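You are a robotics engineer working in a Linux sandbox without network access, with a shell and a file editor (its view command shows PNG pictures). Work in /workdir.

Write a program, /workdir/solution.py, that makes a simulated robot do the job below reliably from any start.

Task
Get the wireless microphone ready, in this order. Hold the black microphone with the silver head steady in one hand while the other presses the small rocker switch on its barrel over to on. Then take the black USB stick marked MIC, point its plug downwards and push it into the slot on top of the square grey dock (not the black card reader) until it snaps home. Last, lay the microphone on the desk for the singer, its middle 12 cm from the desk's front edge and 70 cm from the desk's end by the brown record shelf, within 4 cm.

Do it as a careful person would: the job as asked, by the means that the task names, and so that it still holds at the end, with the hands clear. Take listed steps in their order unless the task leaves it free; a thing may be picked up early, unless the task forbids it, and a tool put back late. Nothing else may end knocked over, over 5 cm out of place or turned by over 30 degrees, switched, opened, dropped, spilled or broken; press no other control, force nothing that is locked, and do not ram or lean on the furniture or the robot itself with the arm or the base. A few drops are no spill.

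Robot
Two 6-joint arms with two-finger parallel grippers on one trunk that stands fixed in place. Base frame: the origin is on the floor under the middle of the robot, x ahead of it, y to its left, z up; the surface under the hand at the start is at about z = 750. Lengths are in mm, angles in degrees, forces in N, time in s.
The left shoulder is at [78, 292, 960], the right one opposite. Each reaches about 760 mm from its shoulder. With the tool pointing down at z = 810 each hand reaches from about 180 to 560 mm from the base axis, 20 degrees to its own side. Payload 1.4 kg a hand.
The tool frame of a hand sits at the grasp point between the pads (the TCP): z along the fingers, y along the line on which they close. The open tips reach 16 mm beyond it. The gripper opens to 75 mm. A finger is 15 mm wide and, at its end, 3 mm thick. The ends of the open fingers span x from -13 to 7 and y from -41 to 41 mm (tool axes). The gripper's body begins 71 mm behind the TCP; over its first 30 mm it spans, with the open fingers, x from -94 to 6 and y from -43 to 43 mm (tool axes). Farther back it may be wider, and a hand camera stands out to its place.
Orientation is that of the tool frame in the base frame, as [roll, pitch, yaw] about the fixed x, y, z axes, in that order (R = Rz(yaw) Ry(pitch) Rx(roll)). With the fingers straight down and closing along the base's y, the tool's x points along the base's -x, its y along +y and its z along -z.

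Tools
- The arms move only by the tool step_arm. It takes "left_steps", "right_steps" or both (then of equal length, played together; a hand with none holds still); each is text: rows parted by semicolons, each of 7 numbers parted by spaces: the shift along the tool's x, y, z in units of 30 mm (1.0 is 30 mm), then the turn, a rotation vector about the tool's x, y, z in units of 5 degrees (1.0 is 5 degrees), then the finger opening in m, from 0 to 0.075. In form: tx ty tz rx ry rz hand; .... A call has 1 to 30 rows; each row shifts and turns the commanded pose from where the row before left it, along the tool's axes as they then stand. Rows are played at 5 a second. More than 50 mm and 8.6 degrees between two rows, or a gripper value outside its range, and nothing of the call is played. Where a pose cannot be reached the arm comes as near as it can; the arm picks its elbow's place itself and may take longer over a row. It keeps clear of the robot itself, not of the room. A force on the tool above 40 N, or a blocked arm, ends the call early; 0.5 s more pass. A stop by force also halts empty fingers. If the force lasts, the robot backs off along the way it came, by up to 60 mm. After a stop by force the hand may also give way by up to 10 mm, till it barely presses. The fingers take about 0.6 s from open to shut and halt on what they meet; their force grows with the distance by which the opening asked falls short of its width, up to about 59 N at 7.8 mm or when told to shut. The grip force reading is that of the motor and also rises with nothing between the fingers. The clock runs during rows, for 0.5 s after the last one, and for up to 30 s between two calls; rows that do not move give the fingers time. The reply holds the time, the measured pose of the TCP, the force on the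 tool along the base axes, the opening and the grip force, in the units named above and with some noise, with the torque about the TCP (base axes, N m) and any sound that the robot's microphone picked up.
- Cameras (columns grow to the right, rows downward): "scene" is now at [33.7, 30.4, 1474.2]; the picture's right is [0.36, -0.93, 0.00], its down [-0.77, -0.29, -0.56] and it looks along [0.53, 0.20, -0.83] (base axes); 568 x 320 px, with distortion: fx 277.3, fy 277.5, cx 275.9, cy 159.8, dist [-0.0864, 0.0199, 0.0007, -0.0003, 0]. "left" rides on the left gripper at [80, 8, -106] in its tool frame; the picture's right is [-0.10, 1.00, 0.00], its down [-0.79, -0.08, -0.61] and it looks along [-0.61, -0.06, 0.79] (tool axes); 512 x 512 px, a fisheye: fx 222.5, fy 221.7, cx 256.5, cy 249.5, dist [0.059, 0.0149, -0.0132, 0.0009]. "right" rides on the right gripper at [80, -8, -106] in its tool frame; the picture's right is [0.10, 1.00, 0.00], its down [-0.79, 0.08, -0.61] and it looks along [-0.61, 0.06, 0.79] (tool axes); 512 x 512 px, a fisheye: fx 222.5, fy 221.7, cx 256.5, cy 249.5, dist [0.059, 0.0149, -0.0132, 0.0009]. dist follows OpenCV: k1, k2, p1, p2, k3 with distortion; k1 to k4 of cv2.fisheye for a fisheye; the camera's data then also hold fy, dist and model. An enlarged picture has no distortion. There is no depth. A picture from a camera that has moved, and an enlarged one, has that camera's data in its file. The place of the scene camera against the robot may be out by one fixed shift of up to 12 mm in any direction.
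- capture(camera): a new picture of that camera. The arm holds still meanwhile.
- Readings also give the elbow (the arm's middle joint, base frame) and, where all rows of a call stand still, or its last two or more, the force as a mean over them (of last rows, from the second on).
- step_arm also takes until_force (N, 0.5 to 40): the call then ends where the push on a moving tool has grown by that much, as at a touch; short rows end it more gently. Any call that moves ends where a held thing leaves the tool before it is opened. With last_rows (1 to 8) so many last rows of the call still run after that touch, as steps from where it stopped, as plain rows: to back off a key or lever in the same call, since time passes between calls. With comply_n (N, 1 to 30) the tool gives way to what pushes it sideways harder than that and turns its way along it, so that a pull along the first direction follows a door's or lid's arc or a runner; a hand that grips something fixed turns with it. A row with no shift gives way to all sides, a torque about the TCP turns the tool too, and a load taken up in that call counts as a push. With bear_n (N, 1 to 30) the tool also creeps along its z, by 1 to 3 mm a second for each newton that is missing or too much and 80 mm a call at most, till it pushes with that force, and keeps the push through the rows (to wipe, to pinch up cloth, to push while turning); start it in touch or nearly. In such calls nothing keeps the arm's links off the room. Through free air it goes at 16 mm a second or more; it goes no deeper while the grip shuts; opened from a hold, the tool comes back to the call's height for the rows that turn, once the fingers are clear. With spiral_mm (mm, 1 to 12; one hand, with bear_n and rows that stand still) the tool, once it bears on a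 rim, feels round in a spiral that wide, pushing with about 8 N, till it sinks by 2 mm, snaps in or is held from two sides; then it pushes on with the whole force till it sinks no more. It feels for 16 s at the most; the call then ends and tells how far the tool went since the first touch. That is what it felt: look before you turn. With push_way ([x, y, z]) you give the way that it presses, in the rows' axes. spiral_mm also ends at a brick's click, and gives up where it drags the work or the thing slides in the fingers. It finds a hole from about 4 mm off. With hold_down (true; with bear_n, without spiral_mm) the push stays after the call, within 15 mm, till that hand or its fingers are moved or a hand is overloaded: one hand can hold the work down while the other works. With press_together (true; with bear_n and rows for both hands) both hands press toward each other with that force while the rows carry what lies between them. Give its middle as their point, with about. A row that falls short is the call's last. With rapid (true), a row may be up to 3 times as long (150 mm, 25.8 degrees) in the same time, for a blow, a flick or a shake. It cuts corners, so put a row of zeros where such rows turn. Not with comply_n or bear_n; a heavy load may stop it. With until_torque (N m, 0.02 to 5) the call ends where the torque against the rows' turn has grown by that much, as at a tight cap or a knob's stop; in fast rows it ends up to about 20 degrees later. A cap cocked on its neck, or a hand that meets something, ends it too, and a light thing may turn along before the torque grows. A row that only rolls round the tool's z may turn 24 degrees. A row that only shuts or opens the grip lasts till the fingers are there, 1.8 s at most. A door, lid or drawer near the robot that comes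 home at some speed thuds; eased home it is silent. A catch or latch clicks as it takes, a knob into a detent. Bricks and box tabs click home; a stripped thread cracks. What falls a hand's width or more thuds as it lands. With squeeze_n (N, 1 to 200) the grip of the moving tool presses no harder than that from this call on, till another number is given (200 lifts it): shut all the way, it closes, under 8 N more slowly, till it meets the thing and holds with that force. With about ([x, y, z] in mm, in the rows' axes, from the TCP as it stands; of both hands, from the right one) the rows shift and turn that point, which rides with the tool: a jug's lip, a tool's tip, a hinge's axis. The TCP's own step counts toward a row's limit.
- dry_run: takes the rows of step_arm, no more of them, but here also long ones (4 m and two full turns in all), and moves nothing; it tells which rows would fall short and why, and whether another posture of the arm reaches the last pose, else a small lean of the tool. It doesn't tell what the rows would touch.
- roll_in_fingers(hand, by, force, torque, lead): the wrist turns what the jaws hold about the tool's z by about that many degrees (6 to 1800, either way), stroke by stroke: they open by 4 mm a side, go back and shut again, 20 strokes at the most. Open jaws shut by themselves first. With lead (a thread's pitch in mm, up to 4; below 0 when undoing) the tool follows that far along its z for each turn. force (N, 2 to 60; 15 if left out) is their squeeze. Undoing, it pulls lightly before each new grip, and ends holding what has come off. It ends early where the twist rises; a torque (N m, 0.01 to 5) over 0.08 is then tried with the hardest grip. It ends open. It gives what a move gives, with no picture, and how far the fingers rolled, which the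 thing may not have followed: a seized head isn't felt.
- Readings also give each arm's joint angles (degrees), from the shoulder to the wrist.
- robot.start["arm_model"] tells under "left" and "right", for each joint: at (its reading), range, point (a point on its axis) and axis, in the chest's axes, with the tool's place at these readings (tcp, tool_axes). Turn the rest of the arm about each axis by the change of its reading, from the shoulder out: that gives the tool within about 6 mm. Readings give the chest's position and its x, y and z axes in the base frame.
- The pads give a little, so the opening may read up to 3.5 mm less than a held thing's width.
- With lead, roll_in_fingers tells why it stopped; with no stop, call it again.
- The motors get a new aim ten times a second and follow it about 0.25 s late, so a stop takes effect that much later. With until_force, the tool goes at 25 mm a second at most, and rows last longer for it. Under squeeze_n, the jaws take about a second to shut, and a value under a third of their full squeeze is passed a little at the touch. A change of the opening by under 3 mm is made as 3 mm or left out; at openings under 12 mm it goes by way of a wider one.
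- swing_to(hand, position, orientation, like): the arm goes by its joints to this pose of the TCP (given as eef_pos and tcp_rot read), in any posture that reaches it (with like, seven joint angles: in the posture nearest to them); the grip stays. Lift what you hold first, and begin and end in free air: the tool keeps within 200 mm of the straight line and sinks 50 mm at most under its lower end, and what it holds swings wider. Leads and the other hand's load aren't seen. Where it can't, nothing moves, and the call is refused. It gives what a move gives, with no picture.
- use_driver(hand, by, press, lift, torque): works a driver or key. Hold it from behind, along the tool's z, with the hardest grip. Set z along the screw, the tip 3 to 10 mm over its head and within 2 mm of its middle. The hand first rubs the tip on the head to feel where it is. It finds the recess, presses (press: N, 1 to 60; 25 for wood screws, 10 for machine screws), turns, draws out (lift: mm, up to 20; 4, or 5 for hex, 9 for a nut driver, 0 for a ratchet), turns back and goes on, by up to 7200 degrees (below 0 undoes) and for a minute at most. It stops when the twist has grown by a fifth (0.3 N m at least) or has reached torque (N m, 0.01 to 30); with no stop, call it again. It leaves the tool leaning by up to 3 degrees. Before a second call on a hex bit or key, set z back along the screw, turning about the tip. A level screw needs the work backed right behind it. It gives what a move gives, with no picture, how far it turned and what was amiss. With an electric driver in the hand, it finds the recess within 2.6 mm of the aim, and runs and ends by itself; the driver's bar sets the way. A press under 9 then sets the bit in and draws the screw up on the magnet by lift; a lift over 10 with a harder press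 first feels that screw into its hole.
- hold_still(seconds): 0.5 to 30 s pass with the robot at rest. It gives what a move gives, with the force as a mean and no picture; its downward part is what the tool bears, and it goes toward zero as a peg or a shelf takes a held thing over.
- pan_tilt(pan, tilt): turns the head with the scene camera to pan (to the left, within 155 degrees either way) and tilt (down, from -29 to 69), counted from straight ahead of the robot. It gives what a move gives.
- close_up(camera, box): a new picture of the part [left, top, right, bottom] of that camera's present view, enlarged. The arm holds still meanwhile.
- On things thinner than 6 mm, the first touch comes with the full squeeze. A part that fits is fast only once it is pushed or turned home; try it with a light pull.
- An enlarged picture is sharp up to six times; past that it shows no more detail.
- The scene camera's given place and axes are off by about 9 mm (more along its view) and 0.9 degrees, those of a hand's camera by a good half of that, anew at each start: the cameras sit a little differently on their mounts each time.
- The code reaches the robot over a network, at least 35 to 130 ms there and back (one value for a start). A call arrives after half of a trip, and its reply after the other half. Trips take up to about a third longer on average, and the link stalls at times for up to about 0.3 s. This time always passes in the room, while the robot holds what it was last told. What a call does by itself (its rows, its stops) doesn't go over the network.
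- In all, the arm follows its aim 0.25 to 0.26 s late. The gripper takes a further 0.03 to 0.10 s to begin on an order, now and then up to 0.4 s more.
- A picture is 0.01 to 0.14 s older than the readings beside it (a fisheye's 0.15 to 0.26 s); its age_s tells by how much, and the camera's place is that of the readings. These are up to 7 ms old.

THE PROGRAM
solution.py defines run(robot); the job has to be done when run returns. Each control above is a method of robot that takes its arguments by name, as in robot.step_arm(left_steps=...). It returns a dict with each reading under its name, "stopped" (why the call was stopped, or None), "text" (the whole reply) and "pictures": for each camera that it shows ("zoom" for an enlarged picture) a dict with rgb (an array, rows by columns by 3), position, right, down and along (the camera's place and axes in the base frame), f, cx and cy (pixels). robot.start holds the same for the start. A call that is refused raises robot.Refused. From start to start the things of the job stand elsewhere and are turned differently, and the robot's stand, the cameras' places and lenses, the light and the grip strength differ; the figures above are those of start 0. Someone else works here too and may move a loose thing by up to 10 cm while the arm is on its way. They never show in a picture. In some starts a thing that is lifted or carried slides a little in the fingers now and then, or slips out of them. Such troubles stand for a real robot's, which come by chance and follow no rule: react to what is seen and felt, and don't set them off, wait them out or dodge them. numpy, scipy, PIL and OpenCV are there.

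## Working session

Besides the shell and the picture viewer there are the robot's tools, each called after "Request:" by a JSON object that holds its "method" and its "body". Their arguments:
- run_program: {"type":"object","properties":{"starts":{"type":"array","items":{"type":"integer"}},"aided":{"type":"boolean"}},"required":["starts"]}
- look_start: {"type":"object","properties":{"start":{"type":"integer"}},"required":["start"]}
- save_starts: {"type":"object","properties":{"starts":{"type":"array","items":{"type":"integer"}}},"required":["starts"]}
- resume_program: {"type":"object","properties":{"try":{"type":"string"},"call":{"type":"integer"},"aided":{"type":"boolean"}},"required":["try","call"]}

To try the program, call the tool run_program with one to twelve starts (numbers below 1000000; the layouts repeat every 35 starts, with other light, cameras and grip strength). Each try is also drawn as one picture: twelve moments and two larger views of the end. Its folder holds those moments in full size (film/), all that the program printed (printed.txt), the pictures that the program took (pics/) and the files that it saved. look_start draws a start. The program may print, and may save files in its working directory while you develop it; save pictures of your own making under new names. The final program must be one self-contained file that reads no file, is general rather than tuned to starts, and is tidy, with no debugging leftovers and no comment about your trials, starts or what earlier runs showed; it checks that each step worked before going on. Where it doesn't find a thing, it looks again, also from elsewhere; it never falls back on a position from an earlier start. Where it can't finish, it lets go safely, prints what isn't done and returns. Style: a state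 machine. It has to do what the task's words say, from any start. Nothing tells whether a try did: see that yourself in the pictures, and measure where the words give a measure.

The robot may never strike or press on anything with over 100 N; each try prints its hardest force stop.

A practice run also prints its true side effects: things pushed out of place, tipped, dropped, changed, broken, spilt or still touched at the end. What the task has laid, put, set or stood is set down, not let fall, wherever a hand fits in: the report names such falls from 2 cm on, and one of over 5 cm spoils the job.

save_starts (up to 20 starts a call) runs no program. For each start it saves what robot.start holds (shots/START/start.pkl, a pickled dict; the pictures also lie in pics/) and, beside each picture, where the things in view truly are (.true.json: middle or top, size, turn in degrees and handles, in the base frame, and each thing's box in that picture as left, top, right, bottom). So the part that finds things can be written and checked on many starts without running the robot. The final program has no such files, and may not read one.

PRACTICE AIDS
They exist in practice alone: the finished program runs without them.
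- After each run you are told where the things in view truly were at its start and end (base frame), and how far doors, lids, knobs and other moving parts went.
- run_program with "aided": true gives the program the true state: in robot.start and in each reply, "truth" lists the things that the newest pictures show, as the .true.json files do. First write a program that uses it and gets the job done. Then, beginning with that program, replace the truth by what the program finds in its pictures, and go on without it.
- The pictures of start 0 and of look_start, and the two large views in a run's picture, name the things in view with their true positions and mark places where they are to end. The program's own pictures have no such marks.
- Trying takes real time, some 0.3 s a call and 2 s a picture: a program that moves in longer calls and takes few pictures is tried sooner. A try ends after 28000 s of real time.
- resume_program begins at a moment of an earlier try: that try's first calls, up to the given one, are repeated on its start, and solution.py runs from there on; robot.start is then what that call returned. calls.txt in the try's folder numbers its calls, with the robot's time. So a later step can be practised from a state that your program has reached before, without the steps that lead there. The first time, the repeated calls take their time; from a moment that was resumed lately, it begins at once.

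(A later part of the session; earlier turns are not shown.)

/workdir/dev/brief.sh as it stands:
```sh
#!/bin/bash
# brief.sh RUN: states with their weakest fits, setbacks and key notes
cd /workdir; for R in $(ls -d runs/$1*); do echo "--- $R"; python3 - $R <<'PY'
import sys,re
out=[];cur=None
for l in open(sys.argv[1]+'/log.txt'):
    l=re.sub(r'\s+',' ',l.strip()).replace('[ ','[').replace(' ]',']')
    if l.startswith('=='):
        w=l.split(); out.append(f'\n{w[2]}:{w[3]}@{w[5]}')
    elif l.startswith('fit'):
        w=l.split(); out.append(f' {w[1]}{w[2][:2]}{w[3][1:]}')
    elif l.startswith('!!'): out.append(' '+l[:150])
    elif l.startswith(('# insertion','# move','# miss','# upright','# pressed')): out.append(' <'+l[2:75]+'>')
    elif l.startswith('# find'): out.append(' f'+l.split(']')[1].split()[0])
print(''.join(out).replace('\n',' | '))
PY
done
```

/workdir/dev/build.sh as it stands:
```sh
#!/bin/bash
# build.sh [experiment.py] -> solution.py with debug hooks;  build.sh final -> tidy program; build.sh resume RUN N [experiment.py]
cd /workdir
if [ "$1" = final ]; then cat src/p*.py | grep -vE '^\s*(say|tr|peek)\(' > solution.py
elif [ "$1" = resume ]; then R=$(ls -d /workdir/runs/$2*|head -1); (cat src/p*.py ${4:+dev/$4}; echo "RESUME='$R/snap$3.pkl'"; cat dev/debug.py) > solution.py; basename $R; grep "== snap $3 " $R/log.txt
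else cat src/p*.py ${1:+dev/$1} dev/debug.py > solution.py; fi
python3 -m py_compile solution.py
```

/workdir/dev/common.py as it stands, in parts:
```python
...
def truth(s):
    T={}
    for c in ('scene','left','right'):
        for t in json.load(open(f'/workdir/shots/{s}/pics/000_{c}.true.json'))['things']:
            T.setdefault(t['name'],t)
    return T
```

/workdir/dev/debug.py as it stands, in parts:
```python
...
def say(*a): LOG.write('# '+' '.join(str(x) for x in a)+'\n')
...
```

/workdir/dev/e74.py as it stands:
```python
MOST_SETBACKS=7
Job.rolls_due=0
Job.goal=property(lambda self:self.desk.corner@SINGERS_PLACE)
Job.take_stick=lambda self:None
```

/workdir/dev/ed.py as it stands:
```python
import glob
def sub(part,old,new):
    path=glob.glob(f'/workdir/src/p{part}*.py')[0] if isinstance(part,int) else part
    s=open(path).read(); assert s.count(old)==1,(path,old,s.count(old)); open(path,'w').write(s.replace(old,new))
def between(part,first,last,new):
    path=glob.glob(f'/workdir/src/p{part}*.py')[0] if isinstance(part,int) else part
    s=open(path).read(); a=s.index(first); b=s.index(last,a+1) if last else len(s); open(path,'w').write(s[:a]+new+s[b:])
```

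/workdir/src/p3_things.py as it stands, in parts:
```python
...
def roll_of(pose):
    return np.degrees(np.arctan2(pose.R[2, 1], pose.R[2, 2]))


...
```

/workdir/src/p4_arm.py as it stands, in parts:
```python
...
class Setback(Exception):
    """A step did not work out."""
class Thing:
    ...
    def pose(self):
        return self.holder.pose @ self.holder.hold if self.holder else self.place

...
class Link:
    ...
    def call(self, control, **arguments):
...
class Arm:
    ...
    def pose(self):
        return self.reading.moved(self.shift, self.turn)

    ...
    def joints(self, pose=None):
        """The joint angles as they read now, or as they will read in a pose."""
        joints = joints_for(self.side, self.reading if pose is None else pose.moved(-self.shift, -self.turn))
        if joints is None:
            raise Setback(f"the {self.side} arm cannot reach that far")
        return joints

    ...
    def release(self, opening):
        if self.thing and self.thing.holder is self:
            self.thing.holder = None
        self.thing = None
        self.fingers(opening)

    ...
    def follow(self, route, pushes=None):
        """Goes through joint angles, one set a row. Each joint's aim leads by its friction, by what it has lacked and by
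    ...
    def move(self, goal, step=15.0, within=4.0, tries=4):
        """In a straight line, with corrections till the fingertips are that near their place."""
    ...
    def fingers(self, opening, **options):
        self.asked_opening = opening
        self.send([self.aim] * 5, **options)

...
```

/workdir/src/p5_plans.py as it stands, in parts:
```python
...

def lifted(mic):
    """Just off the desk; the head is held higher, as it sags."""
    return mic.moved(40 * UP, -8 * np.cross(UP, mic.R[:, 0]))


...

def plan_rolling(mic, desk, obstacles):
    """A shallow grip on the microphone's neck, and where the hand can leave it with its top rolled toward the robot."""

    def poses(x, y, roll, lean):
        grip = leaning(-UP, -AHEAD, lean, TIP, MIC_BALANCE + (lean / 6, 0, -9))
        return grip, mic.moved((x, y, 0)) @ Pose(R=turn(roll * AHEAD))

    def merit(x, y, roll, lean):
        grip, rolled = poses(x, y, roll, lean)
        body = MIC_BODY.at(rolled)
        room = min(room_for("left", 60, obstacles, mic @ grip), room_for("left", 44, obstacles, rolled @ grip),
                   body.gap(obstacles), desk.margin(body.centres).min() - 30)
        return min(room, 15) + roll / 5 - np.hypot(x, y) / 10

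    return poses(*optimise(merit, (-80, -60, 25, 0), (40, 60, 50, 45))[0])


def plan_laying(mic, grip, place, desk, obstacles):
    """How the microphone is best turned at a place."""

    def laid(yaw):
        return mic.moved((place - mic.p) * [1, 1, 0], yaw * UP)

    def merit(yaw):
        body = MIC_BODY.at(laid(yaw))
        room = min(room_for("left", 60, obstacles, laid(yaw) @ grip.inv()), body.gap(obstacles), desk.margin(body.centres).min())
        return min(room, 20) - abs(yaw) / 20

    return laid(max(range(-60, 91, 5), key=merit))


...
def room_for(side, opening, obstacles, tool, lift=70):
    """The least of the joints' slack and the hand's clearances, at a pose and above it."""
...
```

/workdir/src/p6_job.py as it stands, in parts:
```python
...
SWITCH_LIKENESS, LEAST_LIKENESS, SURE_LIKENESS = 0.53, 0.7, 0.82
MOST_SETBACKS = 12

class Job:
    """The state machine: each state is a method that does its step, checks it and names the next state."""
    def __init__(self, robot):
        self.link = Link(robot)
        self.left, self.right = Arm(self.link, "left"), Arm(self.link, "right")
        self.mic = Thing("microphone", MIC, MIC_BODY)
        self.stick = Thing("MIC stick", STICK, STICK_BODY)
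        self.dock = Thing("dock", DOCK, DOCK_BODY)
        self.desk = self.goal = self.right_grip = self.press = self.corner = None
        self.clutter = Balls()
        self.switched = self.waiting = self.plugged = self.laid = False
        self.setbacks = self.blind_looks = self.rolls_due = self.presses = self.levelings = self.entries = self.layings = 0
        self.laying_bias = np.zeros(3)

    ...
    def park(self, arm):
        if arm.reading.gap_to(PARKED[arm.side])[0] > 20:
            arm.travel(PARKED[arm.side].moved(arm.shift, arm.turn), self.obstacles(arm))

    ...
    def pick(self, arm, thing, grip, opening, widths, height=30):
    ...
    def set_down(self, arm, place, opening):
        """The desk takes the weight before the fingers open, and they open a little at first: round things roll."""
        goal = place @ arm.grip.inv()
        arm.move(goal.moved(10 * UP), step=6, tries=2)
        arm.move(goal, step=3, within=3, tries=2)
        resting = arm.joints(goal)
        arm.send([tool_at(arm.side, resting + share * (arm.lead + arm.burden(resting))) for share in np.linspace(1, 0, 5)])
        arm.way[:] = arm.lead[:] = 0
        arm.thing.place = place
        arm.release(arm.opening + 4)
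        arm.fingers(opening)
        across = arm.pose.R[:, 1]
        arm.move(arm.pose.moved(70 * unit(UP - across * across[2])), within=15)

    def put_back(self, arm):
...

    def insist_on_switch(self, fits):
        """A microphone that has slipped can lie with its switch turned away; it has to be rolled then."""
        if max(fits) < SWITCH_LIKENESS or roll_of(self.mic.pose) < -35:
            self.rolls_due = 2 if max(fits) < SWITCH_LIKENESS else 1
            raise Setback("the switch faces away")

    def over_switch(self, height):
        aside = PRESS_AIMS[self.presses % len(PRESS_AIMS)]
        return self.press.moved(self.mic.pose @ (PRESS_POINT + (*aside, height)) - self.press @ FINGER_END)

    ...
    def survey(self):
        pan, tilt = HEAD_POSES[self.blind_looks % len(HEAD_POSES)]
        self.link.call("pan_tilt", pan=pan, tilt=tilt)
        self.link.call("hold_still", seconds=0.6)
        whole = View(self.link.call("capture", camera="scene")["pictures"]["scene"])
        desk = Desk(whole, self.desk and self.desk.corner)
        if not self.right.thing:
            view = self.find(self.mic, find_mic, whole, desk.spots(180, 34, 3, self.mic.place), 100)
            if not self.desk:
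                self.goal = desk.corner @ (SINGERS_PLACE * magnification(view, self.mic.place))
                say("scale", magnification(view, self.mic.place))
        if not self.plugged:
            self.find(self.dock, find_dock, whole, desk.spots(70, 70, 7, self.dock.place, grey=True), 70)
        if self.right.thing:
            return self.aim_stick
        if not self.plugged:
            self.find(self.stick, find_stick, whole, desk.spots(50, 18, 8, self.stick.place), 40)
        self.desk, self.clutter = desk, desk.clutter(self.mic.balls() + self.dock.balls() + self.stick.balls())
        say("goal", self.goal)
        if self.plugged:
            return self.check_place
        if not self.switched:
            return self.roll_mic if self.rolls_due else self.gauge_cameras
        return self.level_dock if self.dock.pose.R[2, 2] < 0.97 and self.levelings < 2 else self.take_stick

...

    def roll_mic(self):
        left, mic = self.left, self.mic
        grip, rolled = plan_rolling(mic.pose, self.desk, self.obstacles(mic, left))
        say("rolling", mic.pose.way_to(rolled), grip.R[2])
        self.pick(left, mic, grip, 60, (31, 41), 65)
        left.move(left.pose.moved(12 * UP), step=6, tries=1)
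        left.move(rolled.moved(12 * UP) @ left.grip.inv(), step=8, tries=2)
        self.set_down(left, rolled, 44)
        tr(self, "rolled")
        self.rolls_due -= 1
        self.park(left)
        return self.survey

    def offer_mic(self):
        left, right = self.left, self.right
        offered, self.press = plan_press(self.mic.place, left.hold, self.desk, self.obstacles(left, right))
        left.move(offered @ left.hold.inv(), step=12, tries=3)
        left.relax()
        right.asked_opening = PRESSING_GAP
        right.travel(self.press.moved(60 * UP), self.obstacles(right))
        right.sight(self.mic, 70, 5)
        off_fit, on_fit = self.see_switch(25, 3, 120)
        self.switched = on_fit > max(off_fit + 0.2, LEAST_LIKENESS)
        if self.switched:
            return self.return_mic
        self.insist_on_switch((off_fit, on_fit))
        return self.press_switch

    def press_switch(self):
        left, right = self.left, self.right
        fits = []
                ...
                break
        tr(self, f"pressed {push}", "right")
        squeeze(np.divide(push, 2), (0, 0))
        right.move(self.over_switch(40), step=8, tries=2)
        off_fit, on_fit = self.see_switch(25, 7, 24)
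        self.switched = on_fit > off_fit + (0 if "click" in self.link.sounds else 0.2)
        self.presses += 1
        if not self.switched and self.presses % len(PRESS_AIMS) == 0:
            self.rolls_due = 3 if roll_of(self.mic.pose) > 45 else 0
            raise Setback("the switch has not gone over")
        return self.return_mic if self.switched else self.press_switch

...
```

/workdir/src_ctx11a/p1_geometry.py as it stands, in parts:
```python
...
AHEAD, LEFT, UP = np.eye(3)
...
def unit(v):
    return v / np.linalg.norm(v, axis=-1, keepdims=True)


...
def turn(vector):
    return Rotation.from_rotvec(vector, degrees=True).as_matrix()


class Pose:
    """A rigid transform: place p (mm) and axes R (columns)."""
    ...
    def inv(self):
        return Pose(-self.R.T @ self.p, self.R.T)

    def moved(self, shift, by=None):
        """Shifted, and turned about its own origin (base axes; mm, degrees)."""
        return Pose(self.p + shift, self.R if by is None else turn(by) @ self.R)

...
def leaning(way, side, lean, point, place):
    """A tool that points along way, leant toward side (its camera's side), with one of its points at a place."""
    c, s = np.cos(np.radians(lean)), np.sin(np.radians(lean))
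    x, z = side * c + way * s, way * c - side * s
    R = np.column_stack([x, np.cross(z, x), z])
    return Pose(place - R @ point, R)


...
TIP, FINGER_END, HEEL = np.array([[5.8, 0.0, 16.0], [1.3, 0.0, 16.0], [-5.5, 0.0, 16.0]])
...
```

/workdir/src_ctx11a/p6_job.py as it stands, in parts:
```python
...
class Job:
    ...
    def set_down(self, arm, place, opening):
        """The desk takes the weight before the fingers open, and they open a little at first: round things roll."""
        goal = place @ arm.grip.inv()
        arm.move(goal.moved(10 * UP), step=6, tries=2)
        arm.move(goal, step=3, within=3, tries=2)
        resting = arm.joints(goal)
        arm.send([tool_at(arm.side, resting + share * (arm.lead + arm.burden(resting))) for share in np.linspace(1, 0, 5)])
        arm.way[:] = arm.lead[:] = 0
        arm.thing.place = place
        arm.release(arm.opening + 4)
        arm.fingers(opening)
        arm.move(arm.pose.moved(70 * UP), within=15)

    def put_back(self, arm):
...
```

Request:
{"method": "resume_program", "body": {"try": "073_start118", "call": 78, "aided": true}}

```text
start 118: the program ran to its end; ended at 864 s after 358 calls; force stops 0; side effects: none; picture: runs/076_start118/film.png
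truly, at the start (base frame, mm): wireless microphone middle [522.0, 30.0, 772.0], turned -135.0 degrees; microphone switch middle [516.0, 53.0, 787.0], turned to -10.0 degrees (shut -10.0, open 10.0); usb dock middle [593.0, -175.0, 766.0], turned 63.0 degrees; microphone receiver middle [410.0, -85.0, 754.0], turned -135.0 degrees; pitch wheel middle [382.0, -474.0, 790.0], turned to -0.0 degrees (shut -40.0, open 40.0); usb stick middle [545.0, -310.0, 754.0], turned -65.0 degrees; reader cord middle [578.0, -136.0, 754.0]; modulation wheel middle [361.0, -495.0, 790.0], turned to -0.0 degrees (shut 0.0, open 80.0); volume slider middle [338.0, -518.0, 813.0], slid to 22.0 (shut 0.0, open 44.0); octave down button middle [425.0, -515.0, 807.0], slid to -0.0 (shut 0.0, open 2.0); usb stick middle [585.0, -330.0, 754.0], turned -57.0 degrees; card reader middle [622.0, -56.0, 763.0], turned -135.0 degrees; octave up button middle [405.0, -537.0, 807.0], slid to -0.0 (shut 0.0, open 2.0); first octave c key middle [322.0, -548.0, 799.0], turned to -0.0 degrees (shut 0.0, open 3.0)
truly, at the end (base frame, mm): wireless microphone middle [688.0, 111.0, 772.0], turned -134.0 degrees; usb dock middle [593.0, -175.0, 766.0], turned 63.0 degrees; desk front top [138.0, -421.0, 750.0], turned -135.0 degrees; volume slider middle [338.0, -518.0, 813.0], slid to 22.0 (shut 0.0, open 44.0); first octave d key middle [305.0, -568.0, 799.0], turned to -0.0 degrees (shut 0.0, open 3.0); first octave e key middle [286.0, -586.0, 799.0], turned to -0.0 degrees (shut 0.0, open 3.0); first octave c key middle [322.0, -548.0, 799.0], turned to -0.0 degrees (shut 0.0, open 3.0); first octave f key middle [272.0, -599.0, 799.0], turned to -0.0 degrees (shut 0.0, open 3.0); first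 octave g key middle [255.0, -618.0, 799.0], turned to -0.0 degrees (shut 0.0, open 3.0); first octave d sharp key middle [318.0, -600.0, 804.0], turned to -0.0 degrees (shut 0.0, open 3.0); first octave c sharp key middle [338.0, -579.0, 804.0], turned to -0.0 degrees (shut 0.0, open 3.0); first octave f sharp key middle [289.0, -630.0, 804.0], turned to -0.0 degrees (shut 0.0, open 3.0); first octave a key middle [237.0, -637.0, 799.0], turned to -0.0 degrees (shut 0.0, open 3.0); modulation wheel middle [361.0, -495.0, 790.0], turned to -0.0 degrees (shut 0.0, open 80.0); first octave g sharp key middle [270.0, -650.0, 804.0], turned to -0.0 degrees (shut 0.0, open 3.0); midi keyboard power switch middle [382.0, -560.0, 808.0], turned to 10.0 degrees (shut -10.0, open 10.0)
truly, parts that move: microphone switch turns from -10 (shut) to 10 (open) degrees: -10 at the start, -10 to -10 on the way, -10 at the end; pitch wheel turns from -40 (shut) to 40 (open) degrees: -0 at the start, -0 to -0 on the way, -0 at the end; modulation wheel turns from 0 (shut) to 80 (open) degrees: -0 at the start, -0 to -0 on the way, -0 at the end; volume slider slides from 0 (shut) to 44 (open) mm: 22 at the start, 22 to 22 on the way, 22 at the end; octave down button slides from 0 (shut) to 2 (open) mm: -0 at the start, -0 to -0 on the way, -0 at the end; octave up button slides from 0 (shut) to 2 (open) mm: -0 at the start, -0 to -0 on the way, -0 at the end; first octave c key turns from 0 (shut) to 3 (open) degrees: -0 at the start, -0 to -0 on the way, -0 at the end; first octave d key turns from 0 (shut) to 3 (open) degrees: -0 at the start, -0 to -0 on the way, -0 at the end
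offer_mic: the switch faces away
offer_mic: the switch faces away
offer_mic: the switch faces away
offer_mic: the switch faces away
roll_mic: the left arm cannot reach that far
roll_mic: the left arm cannot reach that far
NOT done: switch the microphone on
NOT done: plug the MIC stick into the dock
NOT done: lay the microphone at the singer's place
```

```bash
cd /workdir; dev/brief.sh 076 | cut -c1-1500; grep '^# roll\|^# touch\|T micro\|^# pressed' runs/076*/log.txt | tail -n +6 | cut -c1-170
```

```text
--- runs/076_start118
 | 0:offer_mic@78 0mi.93 1mi.90 2of.36 3on.34 !! offer_mic: the switch faces away | 1:recover@86 | 2:survey@97 f0.92 f0.95 f0.91 | 3:roll_mic@103 4mi.97 5mi.96 | 4:survey@125 f0.96 f0.95 f0.91 | 5:roll_mic@131 6mi.97 7mi.97 | 6:survey@153 f0.96 f0.95 f0.91 | 7:gauge_cameras@159 | 8:take_mic@159 8mi.96 9mi.93 | 9:offer_mic@174 10mi.90 11mi.93 12of.40 13on.36 !! offer_mic: the switch faces away | 10:recover@182 | 11:survey@193 f0.96 f0.95 f0.91 | 12:roll_mic@199 14mi.97 15mi.96 | 13:survey@222 f0.95 f0.95 f0.91 | 14:roll_mic@228 16mi.97 17mi.96 | 15:survey@251 f0.95 f0.95 f0.91 | 16:gauge_cameras@257 | 17:take_mic@257 18mi.93 19mi.92 | 18:offer_mic@272 20mi.86 21mi.84 22of.42 23on.45 !! offer_mic: the switch faces away | 19:recover@281 | 20:survey@294 f0.95 f0.95 f0.91 | 21:roll_mic@300 24mi.83 25mi.93 | 22:survey@323 f0.96 f0.95 f0.91 | 23:roll_mic@329 26mi.97 27mi.97 | 24:survey@353 f0.94 f0.95 f0.91 | 25:gauge_cameras@359 | 26:take_mic@359 28mi.92 29mi.93 | 27:offer_mic@371 30mi.87 31mi.84 32of.40 33on.32 !! offer_mic: the switch faces away | 28:recover@379 | 29:survey@391 f0.96 f0.95 f0.91 | 30:roll_mic@397 34mi.97 35mi.96 | 31:survey@424 f0.95 f0.95 f0.91 | 32:roll_mic@430 !! roll_mic: the left arm cannot reach that far | 33:recover@430 | 34:survey@430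 f0.95 f0.95 f0.91 | 35:roll_mic@436 !! roll_mic: the left arm cannot reach that far | 36:give_up@436 | 37:recover@436
# rolling (array([ 16.1, -14.4,   0. ]), array([ 30.8, -38.9,   3.9])) [-0.7  0.  -0.7]
# touch 2.9
# touched [ 11.5  13.1 -12.8] [0.6 0.6 0.9] [1.2 0.3 1.2]
   T microphone [531, 37, 782] yaw 43.0 tilt 86
   T microphone [554, 25, 781] yaw 168.0 tilt 85
   T microphone [559, 24, 773] yaw 127.0 tilt 87
# rolled true [559.0, 24.0, 773.0] tilt 87 roll 45 yaw -235 sw [508.0, 44.0, 758.0] -10.0 | believed [562.1  23.3 771.5] pitch 4 roll 49 yaw -52 sw [536.9  31.9 782.1]
# rolling (array([ 0.1, -0.1,  0. ]), array([ 29.5, -40.2,   3.7])) [-0.6  0.  -0.8]
# touch 1.9
# touched [ 12.6  11.2 -12.7] [0.1 0.2 0.1] [-0.7  0.  -0.5]
   T microphone [558, 24, 783] yaw 125.0 tilt 87
   T microphone [567, 27, 783] yaw -147.0 tilt 86
   T microphone [566, 27, 773] yaw -147.0 tilt 86
# rolled true [572.0, 30.0, 772.0] tilt 86 roll 45 yaw -235 sw [508.0, 44.0, 758.0] -10.0 | believed [575.2  25.1 771.5] pitch 4 roll 50 yaw -54 sw [550.3  34.5 782.1]
# touch 1.9
# touched [ 14.7   4.  -11.6] [1.6 1.3 0.6] [-1.1  0.8  1.3]
   T microphone [575, 30, 811] yaw -161.0 tilt 78
   T microphone [464, -54, 810] yaw -168.0 tilt 78
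   T microphone [464, -54, 825] yaw -168.0 tilt 78
   T microphone [576, 31, 825] yaw -161.0 tilt 78
   T microphone [575, 35, 784] yaw -150.0 tilt 86
   T microphone [576, 35, 774] yaw -149.0 tilt 86
# rolling (array([-1.1, -0.2,  0. ]), array([ 29.5, -40.2,   3.7])) [-0.7  0.  -0.7]
# touch 2.1
# touched [ 13.9  10.5 -12.6] [1.1 1.  1.1] [-0.4  0.6 -1.6]
   T microphone [587, 40, 772] yaw -144.0 tilt 86
# rolled true [587.0, 40.0, 772.0] tilt 86 roll 45 yaw -235 sw [508.0, 44.0, 758.0] -10.0 | believed [588.6  37.2 771.5] pitch 4 roll 50 yaw -54 sw [563.6  46.6 782.1]
# rolling (array([-1.5, -0.3,  0. ]), array([ 30.1, -39.8,   3.8])) [-0.7  0.  -0.7]
# touch 3.3
# touched [ 11.6  12.7 -13. ] [0.2 0.3 1. ] [ 0.6  0.3 -1.4]
   T microphone [588, 41, 780] yaw -144.0 tilt 86
   T microphone [592, 43, 773] yaw -143.0 tilt 85
   T microphone [604, 49, 772] yaw -143.0 tilt 86
# rolled true [604.0, 49.0, 772.0] tilt 86 roll -80 yaw -208 sw [604.0, 77.0, 767.0] -10.0 | believed [601.4  41.7 771.5] pitch 4 roll 50 yaw -53 sw [576.3  50.8 782.1]
# touch 1.4
# touched [ 14.7   3.5 -11.4] [1.7 1.4 0.6] [-0.4  1.5  1.5]
   T microphone [608, 49, 811] yaw -145.0 tilt 78
   T microphone [491, -71, 806] yaw -140.0 tilt 83
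   T microphone [609, 49, 821] yaw -144.0 tilt 83
   T microphone [609, 53, 780] yaw -143.0 tilt 91
   T microphone [611, 53, 772] yaw -144.0 tilt 86
# rolling (array([0.1, 0.4, 0. ]), array([ 29.5, -40.1,   3.7])) [-0.7  0.  -0.7]
# touch 2.5
# touched [ 16.5   6.5 -12.8] [1.9 1.6 0.6] [ 0.2  0.4 -2. ]
   T microphone [616, 56, 779] yaw -140.0 tilt 85
   T microphone [626, 61, 772] yaw -140.0 tilt 86
   T microphone [643, 76, 772] yaw -141.0 tilt 86
# rolled true [643.0, 76.0, 772.0] tilt 86 roll -48 yaw -222 sw [638.0, 100.0, 759.0] -10.0 | believed [628.1  54.8 771.5] pitch 4 roll 50 yaw -54 sw [603.2  64.2 782.1]
# rolling (array([0.1, 0.4, 0. ]), array([ 33.9, -36.5,   3.6])) [-0.7  0.  -0.7]
# touch 3.9
# touched [ 15.4   8.1 -14.1] [1.4 1.2 1.1] [-0.7  0.5 -1.2]
   T microphone [651, 80, 782] yaw -138.0 tilt 85
   T microphone [651, 80, 773] yaw -138.0 tilt 85
# rolled true [655.0, 85.0, 772.0] tilt 86 roll -80 yaw -201 sw [652.0, 113.0, 767.0] -10.0 | believed [661.9  78.5 771.5] pitch 4 roll 50 yaw -47 sw [636.1  85.  782.2]
# touch 2.2
# touched [ 16.1   2.7 -11.7] [1.8 1.5 0.8] [ 0.6  0.3 -1.9]
   T microphone [657, 87, 772] yaw -138.0 tilt 86
   T microphone [657, 86, 810] yaw -140.0 tilt 78
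   T microphone [475, -26, 807] yaw -135.0 tilt 82
   T microphone [474, -28, 823] yaw -135.0 tilt 82
   T microphone [660, 87, 821] yaw -137.0 tilt 85
   T microphone [659, 91, 780] yaw -136.0 tilt 92
   T microphone [661, 91, 772] yaw -138.0 tilt 86
   T microphone [672, 101, 772] yaw -138.0 tilt 86
# rolling (array([-1.1,  0.2,  0. ]), array([ 36.1, -34.5,   3.2])) [-0.7  0.  -0.7]
# touch 1.6
# touched [ 15.    8.2 -12.6] [1.9 1.7 1.5] [-1.3  0.3 -1.5]
   T microphone [679, 102, 786] yaw -135.0 tilt 85
   T microphone [678, 103, 773] yaw -134.0 tilt 85
   T microphone [688, 111, 772] yaw -134.0 tilt 86
# rolled true [688.0, 111.0, 772.0] tilt 86 roll -45 yaw -220 sw [665.0, 124.0, 758.0] -10.0 | believed [688.7 103.6 771.5] pitch 4 roll 50 yaw -44 sw [662.5 108.4 782.3]
# rolling (array([-1.1,  0.2,  0. ]), array([ 37.2, -33.3,   3.2])) [-0.7  0.  -0.7]
# rolling (array([-1.1,  0.2,  0. ]), array([ 37.2, -33.3,   3.2])) [-0.7  0.  -0.7]
```

```bash
cd /workdir; awk '/snap 14 roll_mic/,/snap 15/' runs/076*/log.txt | sed -n '/touched/,$p' | cut -c1-140; awk '/snap 21 roll_mic/,/snap 22/' runs/076*/log.txt | sed -n '/touched/,$p' | cut -c1-140
```

```text
# touched [ 11.6  12.7 -13. ] [0.2 0.3 1. ] [ 0.6  0.3 -1.4]
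240 483.6 l n5  [599.3, 17.9, 789.7] [-179.9, 49.4, 126.1] F[1.6, -0.5, -0.4] o40.0/56.3 
   T microphone [588, 41, 780] yaw -144.0 tilt 86
241 485.2 l n5  [599.5, 17.8, 799.4] [179.9, 49.5, 125.9] F[0.2, 0.3, -3.9] o40.0/57.5 
242 488.0 l n11  [594.9, 18.4, 800.5] [117.8, 30.5, 87.4] F[-0.6, 1.1, 0.0] o40.0/56.9 
243 489.1 l n3  [595.3, 18.4, 799.4] [117.7, 30.6, 87.4] F[-3.6, 2.8, 1.0] o40.0/56.6 
   T microphone [592, 43, 773] yaw -143.0 tilt 85
244 490.9 l n6  [595.6, 17.8, 792.4] [117.2, 30.7, 87.2] F[-3.4, 3.2, 1.8] o40.0/56.5 
245 492.3 l n4  [597.9, 16.6, 792.6] [116.7, 30.8, 87.0] F[-3.2, 2.9, 1.7] o40.0/57.3 
246 493.9 l n5  [598.4, 17.4, 792.5] [116.9, 30.9, 87.1] F[2.4, -1.3, -0.4] o40.0/57.0 
   T microphone [604, 49, 772] yaw -143.0 tilt 86
247 495.4 l n5  [600.2, 18.2, 796.1] [115.9, 31.0, 87.2] F[0.9, -2.1, -0.1] o44.2/0.3 
248 497.0 l n5  [600.2, 18.2, 796.1] [116.0, 31.0, 87.2] F[1.8, -1.4, -1.2] o44.2/0.2 
249 499.0 l n7  [564.3, -19.8, 844.9] [115.7, 31.5, 86.9] F[3.7, -2.0, -3.0] o44.2/0.0 
# rolled true [604.0, 49.0, 772.0] tilt 86 roll -80 yaw -208 sw [604.0, 77.0, 767.0] -10.0 | believed [601.4  41.7 771.5] pitch 4 roll 50 ya
# travel left -6 0 [33, 165]
251 504.9 l n26  [251.3, 471.1, 1032.8] [179.9, 0.1, -180.0] F[1.4, 1.6, -0.4] o44.2/0.0 
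== snap 15 survey call 251 t 504.9
# touched [ 16.5   6.5 -12.8] [1.9 1.6 0.6] [ 0.2  0.4 -2. ]
312 624.2 l n5  [619.9, 36.2, 789.6] [179.9, 51.9, 125.6] F[7.2, -1.9, -0.3] o38.9/56.7 
313 625.8 l n5  [618.3, 37.6, 795.6] [-179.9, 51.3, 125.7] F[0.8, -0.1, -5.3] o38.9/56.7 
   T microphone [616, 56, 779] yaw -140.0 tilt 85
314 628.5 l n11  [615.8, 35.8, 799.4] [116.2, 32.4, 85.5] F[0.2, 0.1, -0.7] o38.9/56.3 
315 629.7 l n3  [615.4, 36.0, 797.3] [116.3, 32.2, 85.8] F[-4.1, 3.5, 0.7] o38.9/56.6 
316 631.5 l n6  [617.7, 35.3, 792.5] [115.6, 32.1, 85.4] F[-3.2, 2.8, 1.7] o38.9/57.3 
317 632.9 l n4  [619.0, 35.6, 792.1] [114.8, 32.1, 85.6] F[-4.0, 3.1, 1.8] o38.9/56.3 
318 634.5 l n5  [619.6, 37.2, 791.7] [115.0, 32.2, 85.6] F[1.5, -1.0, -1.1] o38.9/57.0 
   T microphone [626, 61, 772] yaw -140.0 tilt 86
319 636.2 l n5  [621.3, 36.2, 795.2] [114.1, 32.4, 85.3] F[0.1, 0.4, -1.1] o42.8/0.3 
320 637.8 l n5  [621.3, 36.2, 795.2] [114.1, 32.4, 85.3] F[1.2, 0.6, 0.0] o42.8/0.3 
   T microphone [643, 76, 772] yaw -141.0 tilt 86
321 639.8 l n7  [582.9, 0.2, 843.5] [113.6, 32.7, 84.7] F[4.0, -2.1, -2.5] o42.8/0.0 
# rolled true [643.0, 76.0, 772.0] tilt 86 roll -48 yaw -222 sw [638.0, 100.0, 759.0] -10.0 | believed [628.1  54.8 771.5] pitch 4 roll 50 y
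# travel left -10 5 [34, 163]
323 645.6 l n26  [249.6, 471.2, 1034.3] [179.7, 0.4, 179.8] F[0.0, -1.1, -2.3] o42.8/0.1 
== snap 22 survey call 323 t 645.6
```

```bash
cd /workdir/dev; cat > /tmp/ed1.py <<'E'
from ed import *
between(5,'def plan_rolling(','def plan_laying(','')
sub(5,'''def lifted(mic):''','''def neck_grip(lean):
    """The same between the switch and the head, and so shallow that the hand can tilt about the barrel."""
    return leaning(-UP, -AHEAD, lean, TIP, np.array([-3 + lean / 5, 0, -8 - lean / 10]))


def lifted(mic):''')
sub(6,'''        across = arm.pose.R[:, 1]
        arm.move(arm.pose.moved(70 * unit(UP - across * across[2])), within=15)
''','''        arm.move(arm.pose.moved(70 * UP), within=15)
''')
between(6,'    def insist_on_switch','    def over_switch','''    def insist_on_switch(self, fits, least=-35, most=55):
        """A microphone that has slipped can lie with its switch turned away; it has to be rolled then."""
        roll = roll_of(self.left.grip.inv() @ self.left.hold) if max(fits) > SWITCH_LIKENESS else HIDDEN_ROLL
        if not least < roll < most:
            self.roll_due = -roll
            raise Setback("the switch faces away")

''')
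sub(6,'''MOST_SETBACKS = 12''','''HIDDEN_ROLL, STROKE = 135, 36  # a rolling microphone stops where its switch meets the desk
MOST_SETBACKS = 12''')
sub(6,'self.rolls_due = self.presses =','self.roll_due = self.presses =')
sub(6,'self.roll_mic if self.rolls_due','self.roll_mic if self.roll_due')
sub(6,'''            self.rolls_due = 3 if roll_of(self.mic.pose) > 45 else 0
''','''            self.insist_on_switch(fits, -25, 25)
''')
between(6,'    def roll_mic','    def offer_mic','''    def roll_mic(self):
        """The hand tilts to and fro about the barrel, shut one way and loose the other: let free, it would roll off."""
        left, mic, obstacles = self.left, self.mic, self.obstacles(self.mic, self.left)

        def tilted(angle, grip):
            return mic.place @ Pose(R=turn(angle * AHEAD)) @ grip

        grip = neck_grip(max((0, 15, 30, 45), key=lambda lean: min(12, *(
            room_for("left", 60, obstacles, tilted(angle, neck_grip(lean))) for angle in (0, STROKE))) - lean / 15))
        self.pick(left, mic, grip, 60, (31, 41), 65)
        loose, strokes = left.opening + 5, int(abs(self.roll_due) / STROKE) + 1
        roll, self.roll_due = self.roll_due / strokes, 0
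        left.release(0)
        for outward in (True, False) * strokes:
            shut = outward == (roll > 0)
            left.fingers(0 if shut else loose)
            if left.opening < 28:
                raise Setback("the left hand has lost the microphone")
            shares = np.linspace(0, 1, 8)[1:]
            left.follow([left.joints(tilted(abs(roll) * (share if outward else 1 - share), grip).moved(shut * 30 * share * (1 - share) * UP))
                         for share in shares])
            left.move(tilted(abs(roll) * outward, grip), step=3, within=2.5, tries=2)
            tr(self, f"stroke {outward} {shut}")
        left.fingers(loose)
        left.fingers(60)
        left.move(left.pose.moved(70 * UP), within=15)
        self.park(left)
        return self.survey

''')
E
PYTHONPATH=. python3 /tmp/ed1.py; sed -i 's/rolls_due/roll_due/' e74.py; cat >> e74.py <<'E'
def _tr(job,tag,cam='left'):
    link=job.link; link.truth={}; link.call('capture',camera='left'); link.call('capture',camera='scene'); link.call('capture',camera='right')
    m,s=link.truth.get('wireless microphone'),link.truth.get('microphone switch'); r=None
    if m and s:
        d=job.mic.place.R.T@(np.array(s['centre'])-m['centre']); r=round(np.degrees(np.arctan2(-d[1],d[2])))
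    say(tag,m and m['centre'],'roll',r,'open',job.left.opening)
_r=Job.roll_mic
def roll_mic(self):
    global tr
    tr=_tr; say('due',self.roll_due); _tr(self,'stroke before'); n=_r(self); _tr(self,'stroke after'); return n
Job.roll_mic=roll_mic
E
./build.sh resume 073_start118 13 e74.py
```

```text
073_start118
== snap 13 offer_mic call 78 t 158.6
```

Request:
{"method": "resume_program", "body": {"try": "073_start118", "call": 78, "aided": true}}

```text
start 118: the program ran to its end; ended at 451 s after 192 calls; force stops 0; side effects: none; picture: runs/077_start118/film.png
truly, at the start (base frame, mm): wireless microphone middle [522.0, 30.0, 772.0], turned -135.0 degrees; microphone switch middle [516.0, 53.0, 787.0], turned to -10.0 degrees (shut -10.0, open 10.0); usb dock middle [593.0, -175.0, 766.0], turned 63.0 degrees; microphone receiver middle [410.0, -85.0, 754.0], turned -135.0 degrees; pitch wheel middle [382.0, -474.0, 790.0], turned to -0.0 degrees (shut -40.0, open 40.0); usb stick middle [545.0, -310.0, 754.0], turned -65.0 degrees; reader cord middle [578.0, -136.0, 754.0]; modulation wheel middle [361.0, -495.0, 790.0], turned to -0.0 degrees (shut 0.0, open 80.0); volume slider middle [338.0, -518.0, 813.0], slid to 22.0 (shut 0.0, open 44.0); octave down button middle [425.0, -515.0, 807.0], slid to -0.0 (shut 0.0, open 2.0); usb stick middle [585.0, -330.0, 754.0], turned -57.0 degrees; card reader middle [622.0, -56.0, 763.0], turned -135.0 degrees; octave up button middle [405.0, -537.0, 807.0], slid to -0.0 (shut 0.0, open 2.0); first octave c key middle [322.0, -548.0, 799.0], turned to -0.0 degrees (shut 0.0, open 3.0)
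truly, at the end (base frame, mm): wireless microphone middle [499.0, 3.0, 772.0], turned -114.0 degrees; microphone switch middle [486.0, 22.0, 788.0], turned to 10.0 degrees (shut -10.0, open 10.0); usb dock middle [593.0, -175.0, 766.0], turned 63.0 degrees; desk front top [138.0, -421.0, 750.0], turned -135.0 degrees; volume slider middle [338.0, -518.0, 813.0], slid to 22.0 (shut 0.0, open 44.0); first octave d key middle [305.0, -568.0, 799.0], turned to -0.0 degrees (shut 0.0, open 3.0); first octave c key middle [322.0, -548.0, 799.0], turned to -0.0 degrees (shut 0.0, open 3.0); first octave e key middle [286.0, -586.0, 799.0], turned to -0.0 degrees (shut 0.0, open 3.0); first octave f key middle [272.0, -599.0, 799.0], turned to -0.0 degrees (shut 0.0, open 3.0); first octave g key middle [255.0, -618.0, 799.0], turned to -0.0 degrees (shut 0.0, open 3.0); first octave c sharp key middle [338.0, -579.0, 804.0], turned to -0.0 degrees (shut 0.0, open 3.0); first octave d sharp key middle [318.0, -600.0, 804.0], turned to -0.0 degrees (shut 0.0, open 3.0); first octave f sharp key middle [289.0, -630.0, 804.0], turned to -0.0 degrees (shut 0.0, open 3.0); first octave a key middle [237.0, -637.0, 799.0], turned to -0.0 degrees (shut 0.0, open 3.0); modulation wheel middle [361.0, -495.0, 790.0], turned to -0.0 degrees (shut 0.0, open 80.0); first octave g sharp key middle [270.0, -650.0, 804.0], turned to -0.0 degrees (shut 0.0, open 3.0)
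truly, parts that move: microphone switch turns from -10 (shut) to 10 (open) degrees: -10 at the start, -10 to 10 on the way, 10 at the end; pitch wheel turns from -40 (shut) to 40 (open) degrees: -0 at the start, -0 to -0 on the way, -0 at the end; modulation wheel turns from 0 (shut) to 80 (open) degrees: -0 at the start, -0 to -0 on the way, -0 at the end; volume slider slides from 0 (shut) to 44 (open) mm: 22 at the start, 22 to 22 on the way, 22 at the end; octave down button slides from 0 (shut) to 2 (open) mm: -0 at the start, -0 to -0 on the way, -0 at the end; octave up button slides from 0 (shut) to 2 (open) mm: -0 at the start, -0 to -0 on the way, -0 at the end; first octave c key turns from 0 (shut) to 3 (open) degrees: -0 at the start, -0 to -0 on the way, -0 at the end; first octave d key turns from 0 (shut) to 3 (open) degrees: -0 at the start, -0 to -0 on the way, -0 at the end
offer_mic: the switch faces away
offer_mic: a move fell short: stopped in row 9 (left hand): the held thing left the tool; the commanded pose is now the measured one
done: switch the microphone on
NOT done: plug the MIC stick into the dock
NOT done: lay the microphone at the singer's place
```

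```bash
cd /workdir; dev/brief.sh 077 | cut -c1-1200; grep '^# stroke\|^# due\|^# touch\|^# pressed' runs/077*/log.txt | cut -c1-110 | head -50
```

```text
--- runs/077_start118
 | 0:offer_mic@78 0mi.93 1mi.90 2of.35 3on.38 !! offer_mic: the switch faces away | 1:recover@86 | 2:survey@97 f0.92 f0.95 f0.91 | 3:roll_mic@103 4mi.97 5mi.97 | 4:survey@174 f0.96 f0.95 f0.91 | 5:gauge_cameras@180 | 6:take_mic@180 6mi.97 7mi.82 | 7:offer_mic@196 !! offer_mic: a move fell short: stopped in row 9 (left hand): the held thing left the tool; the commanded pose is now the measured one | 8:recover@197 | 9:survey@200 f0.96 f0.95 f0.91 | 10:gauge_cameras@206 | 11:take_mic@206 8mi.96 9mi.86 | 12:offer_mic@222 10mi.92 11mi.90 12of.00 13on.52 | 13:press_switch@230 14mi.80 15of.97 16on.50 17mi.77 18of.96 19on.46 <pressed (2.0, 1.9) [463.0, -29.0, 799.0] roll 11 open 31.5> 20mi.86 21of.58 22on.98 | 14:return_mic@252 | 15:survey@264 f0.94 f0.95 f0.91 | 16:take_stick@270
# due -135
# stroke before [531.0, 36.0, 772.0] roll 135 open 59.8
# touch 1.5
# touched [ 14.2   5.8 -10.1] [2.5 2.1 0.7] [-0.1 -0.  -1.1]
# stroke True False [535.0, 40.0, 772.0] roll 130 open 40.2
# stroke False True [531.0, 40.0, 773.0] roll 95 open 35.6
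# stroke True False [533.0, 42.0, 772.0] roll 98 open 40.7
# stroke False True [529.0, 43.0, 773.0] roll 62 open 36.1
# stroke True False [530.0, 44.0, 772.0] roll 65 open 40.2
# stroke False True [526.0, 46.0, 773.0] roll 28 open 37.0
# stroke True False [528.0, 48.0, 772.0] roll 29 open 40.0
# stroke False True [524.0, 48.0, 773.0] roll -6 open 37.5
# stroke after [524.0, 49.0, 771.0] roll None open 59.6
# touch 3.9
# touched [ 13.4   5.5 -10.9] [2.6 2.2 0.7] [ 0.3 -0.1  1.6]
# touch 2.5
# touched [ 15.8   8.8 -11.3] [2.5 2.4 0.8] [-0.9  1.3 -0.4]
# pressed (2.0, 1.9) [463.0, -29.0, 799.0] roll 11 open 31.5
```

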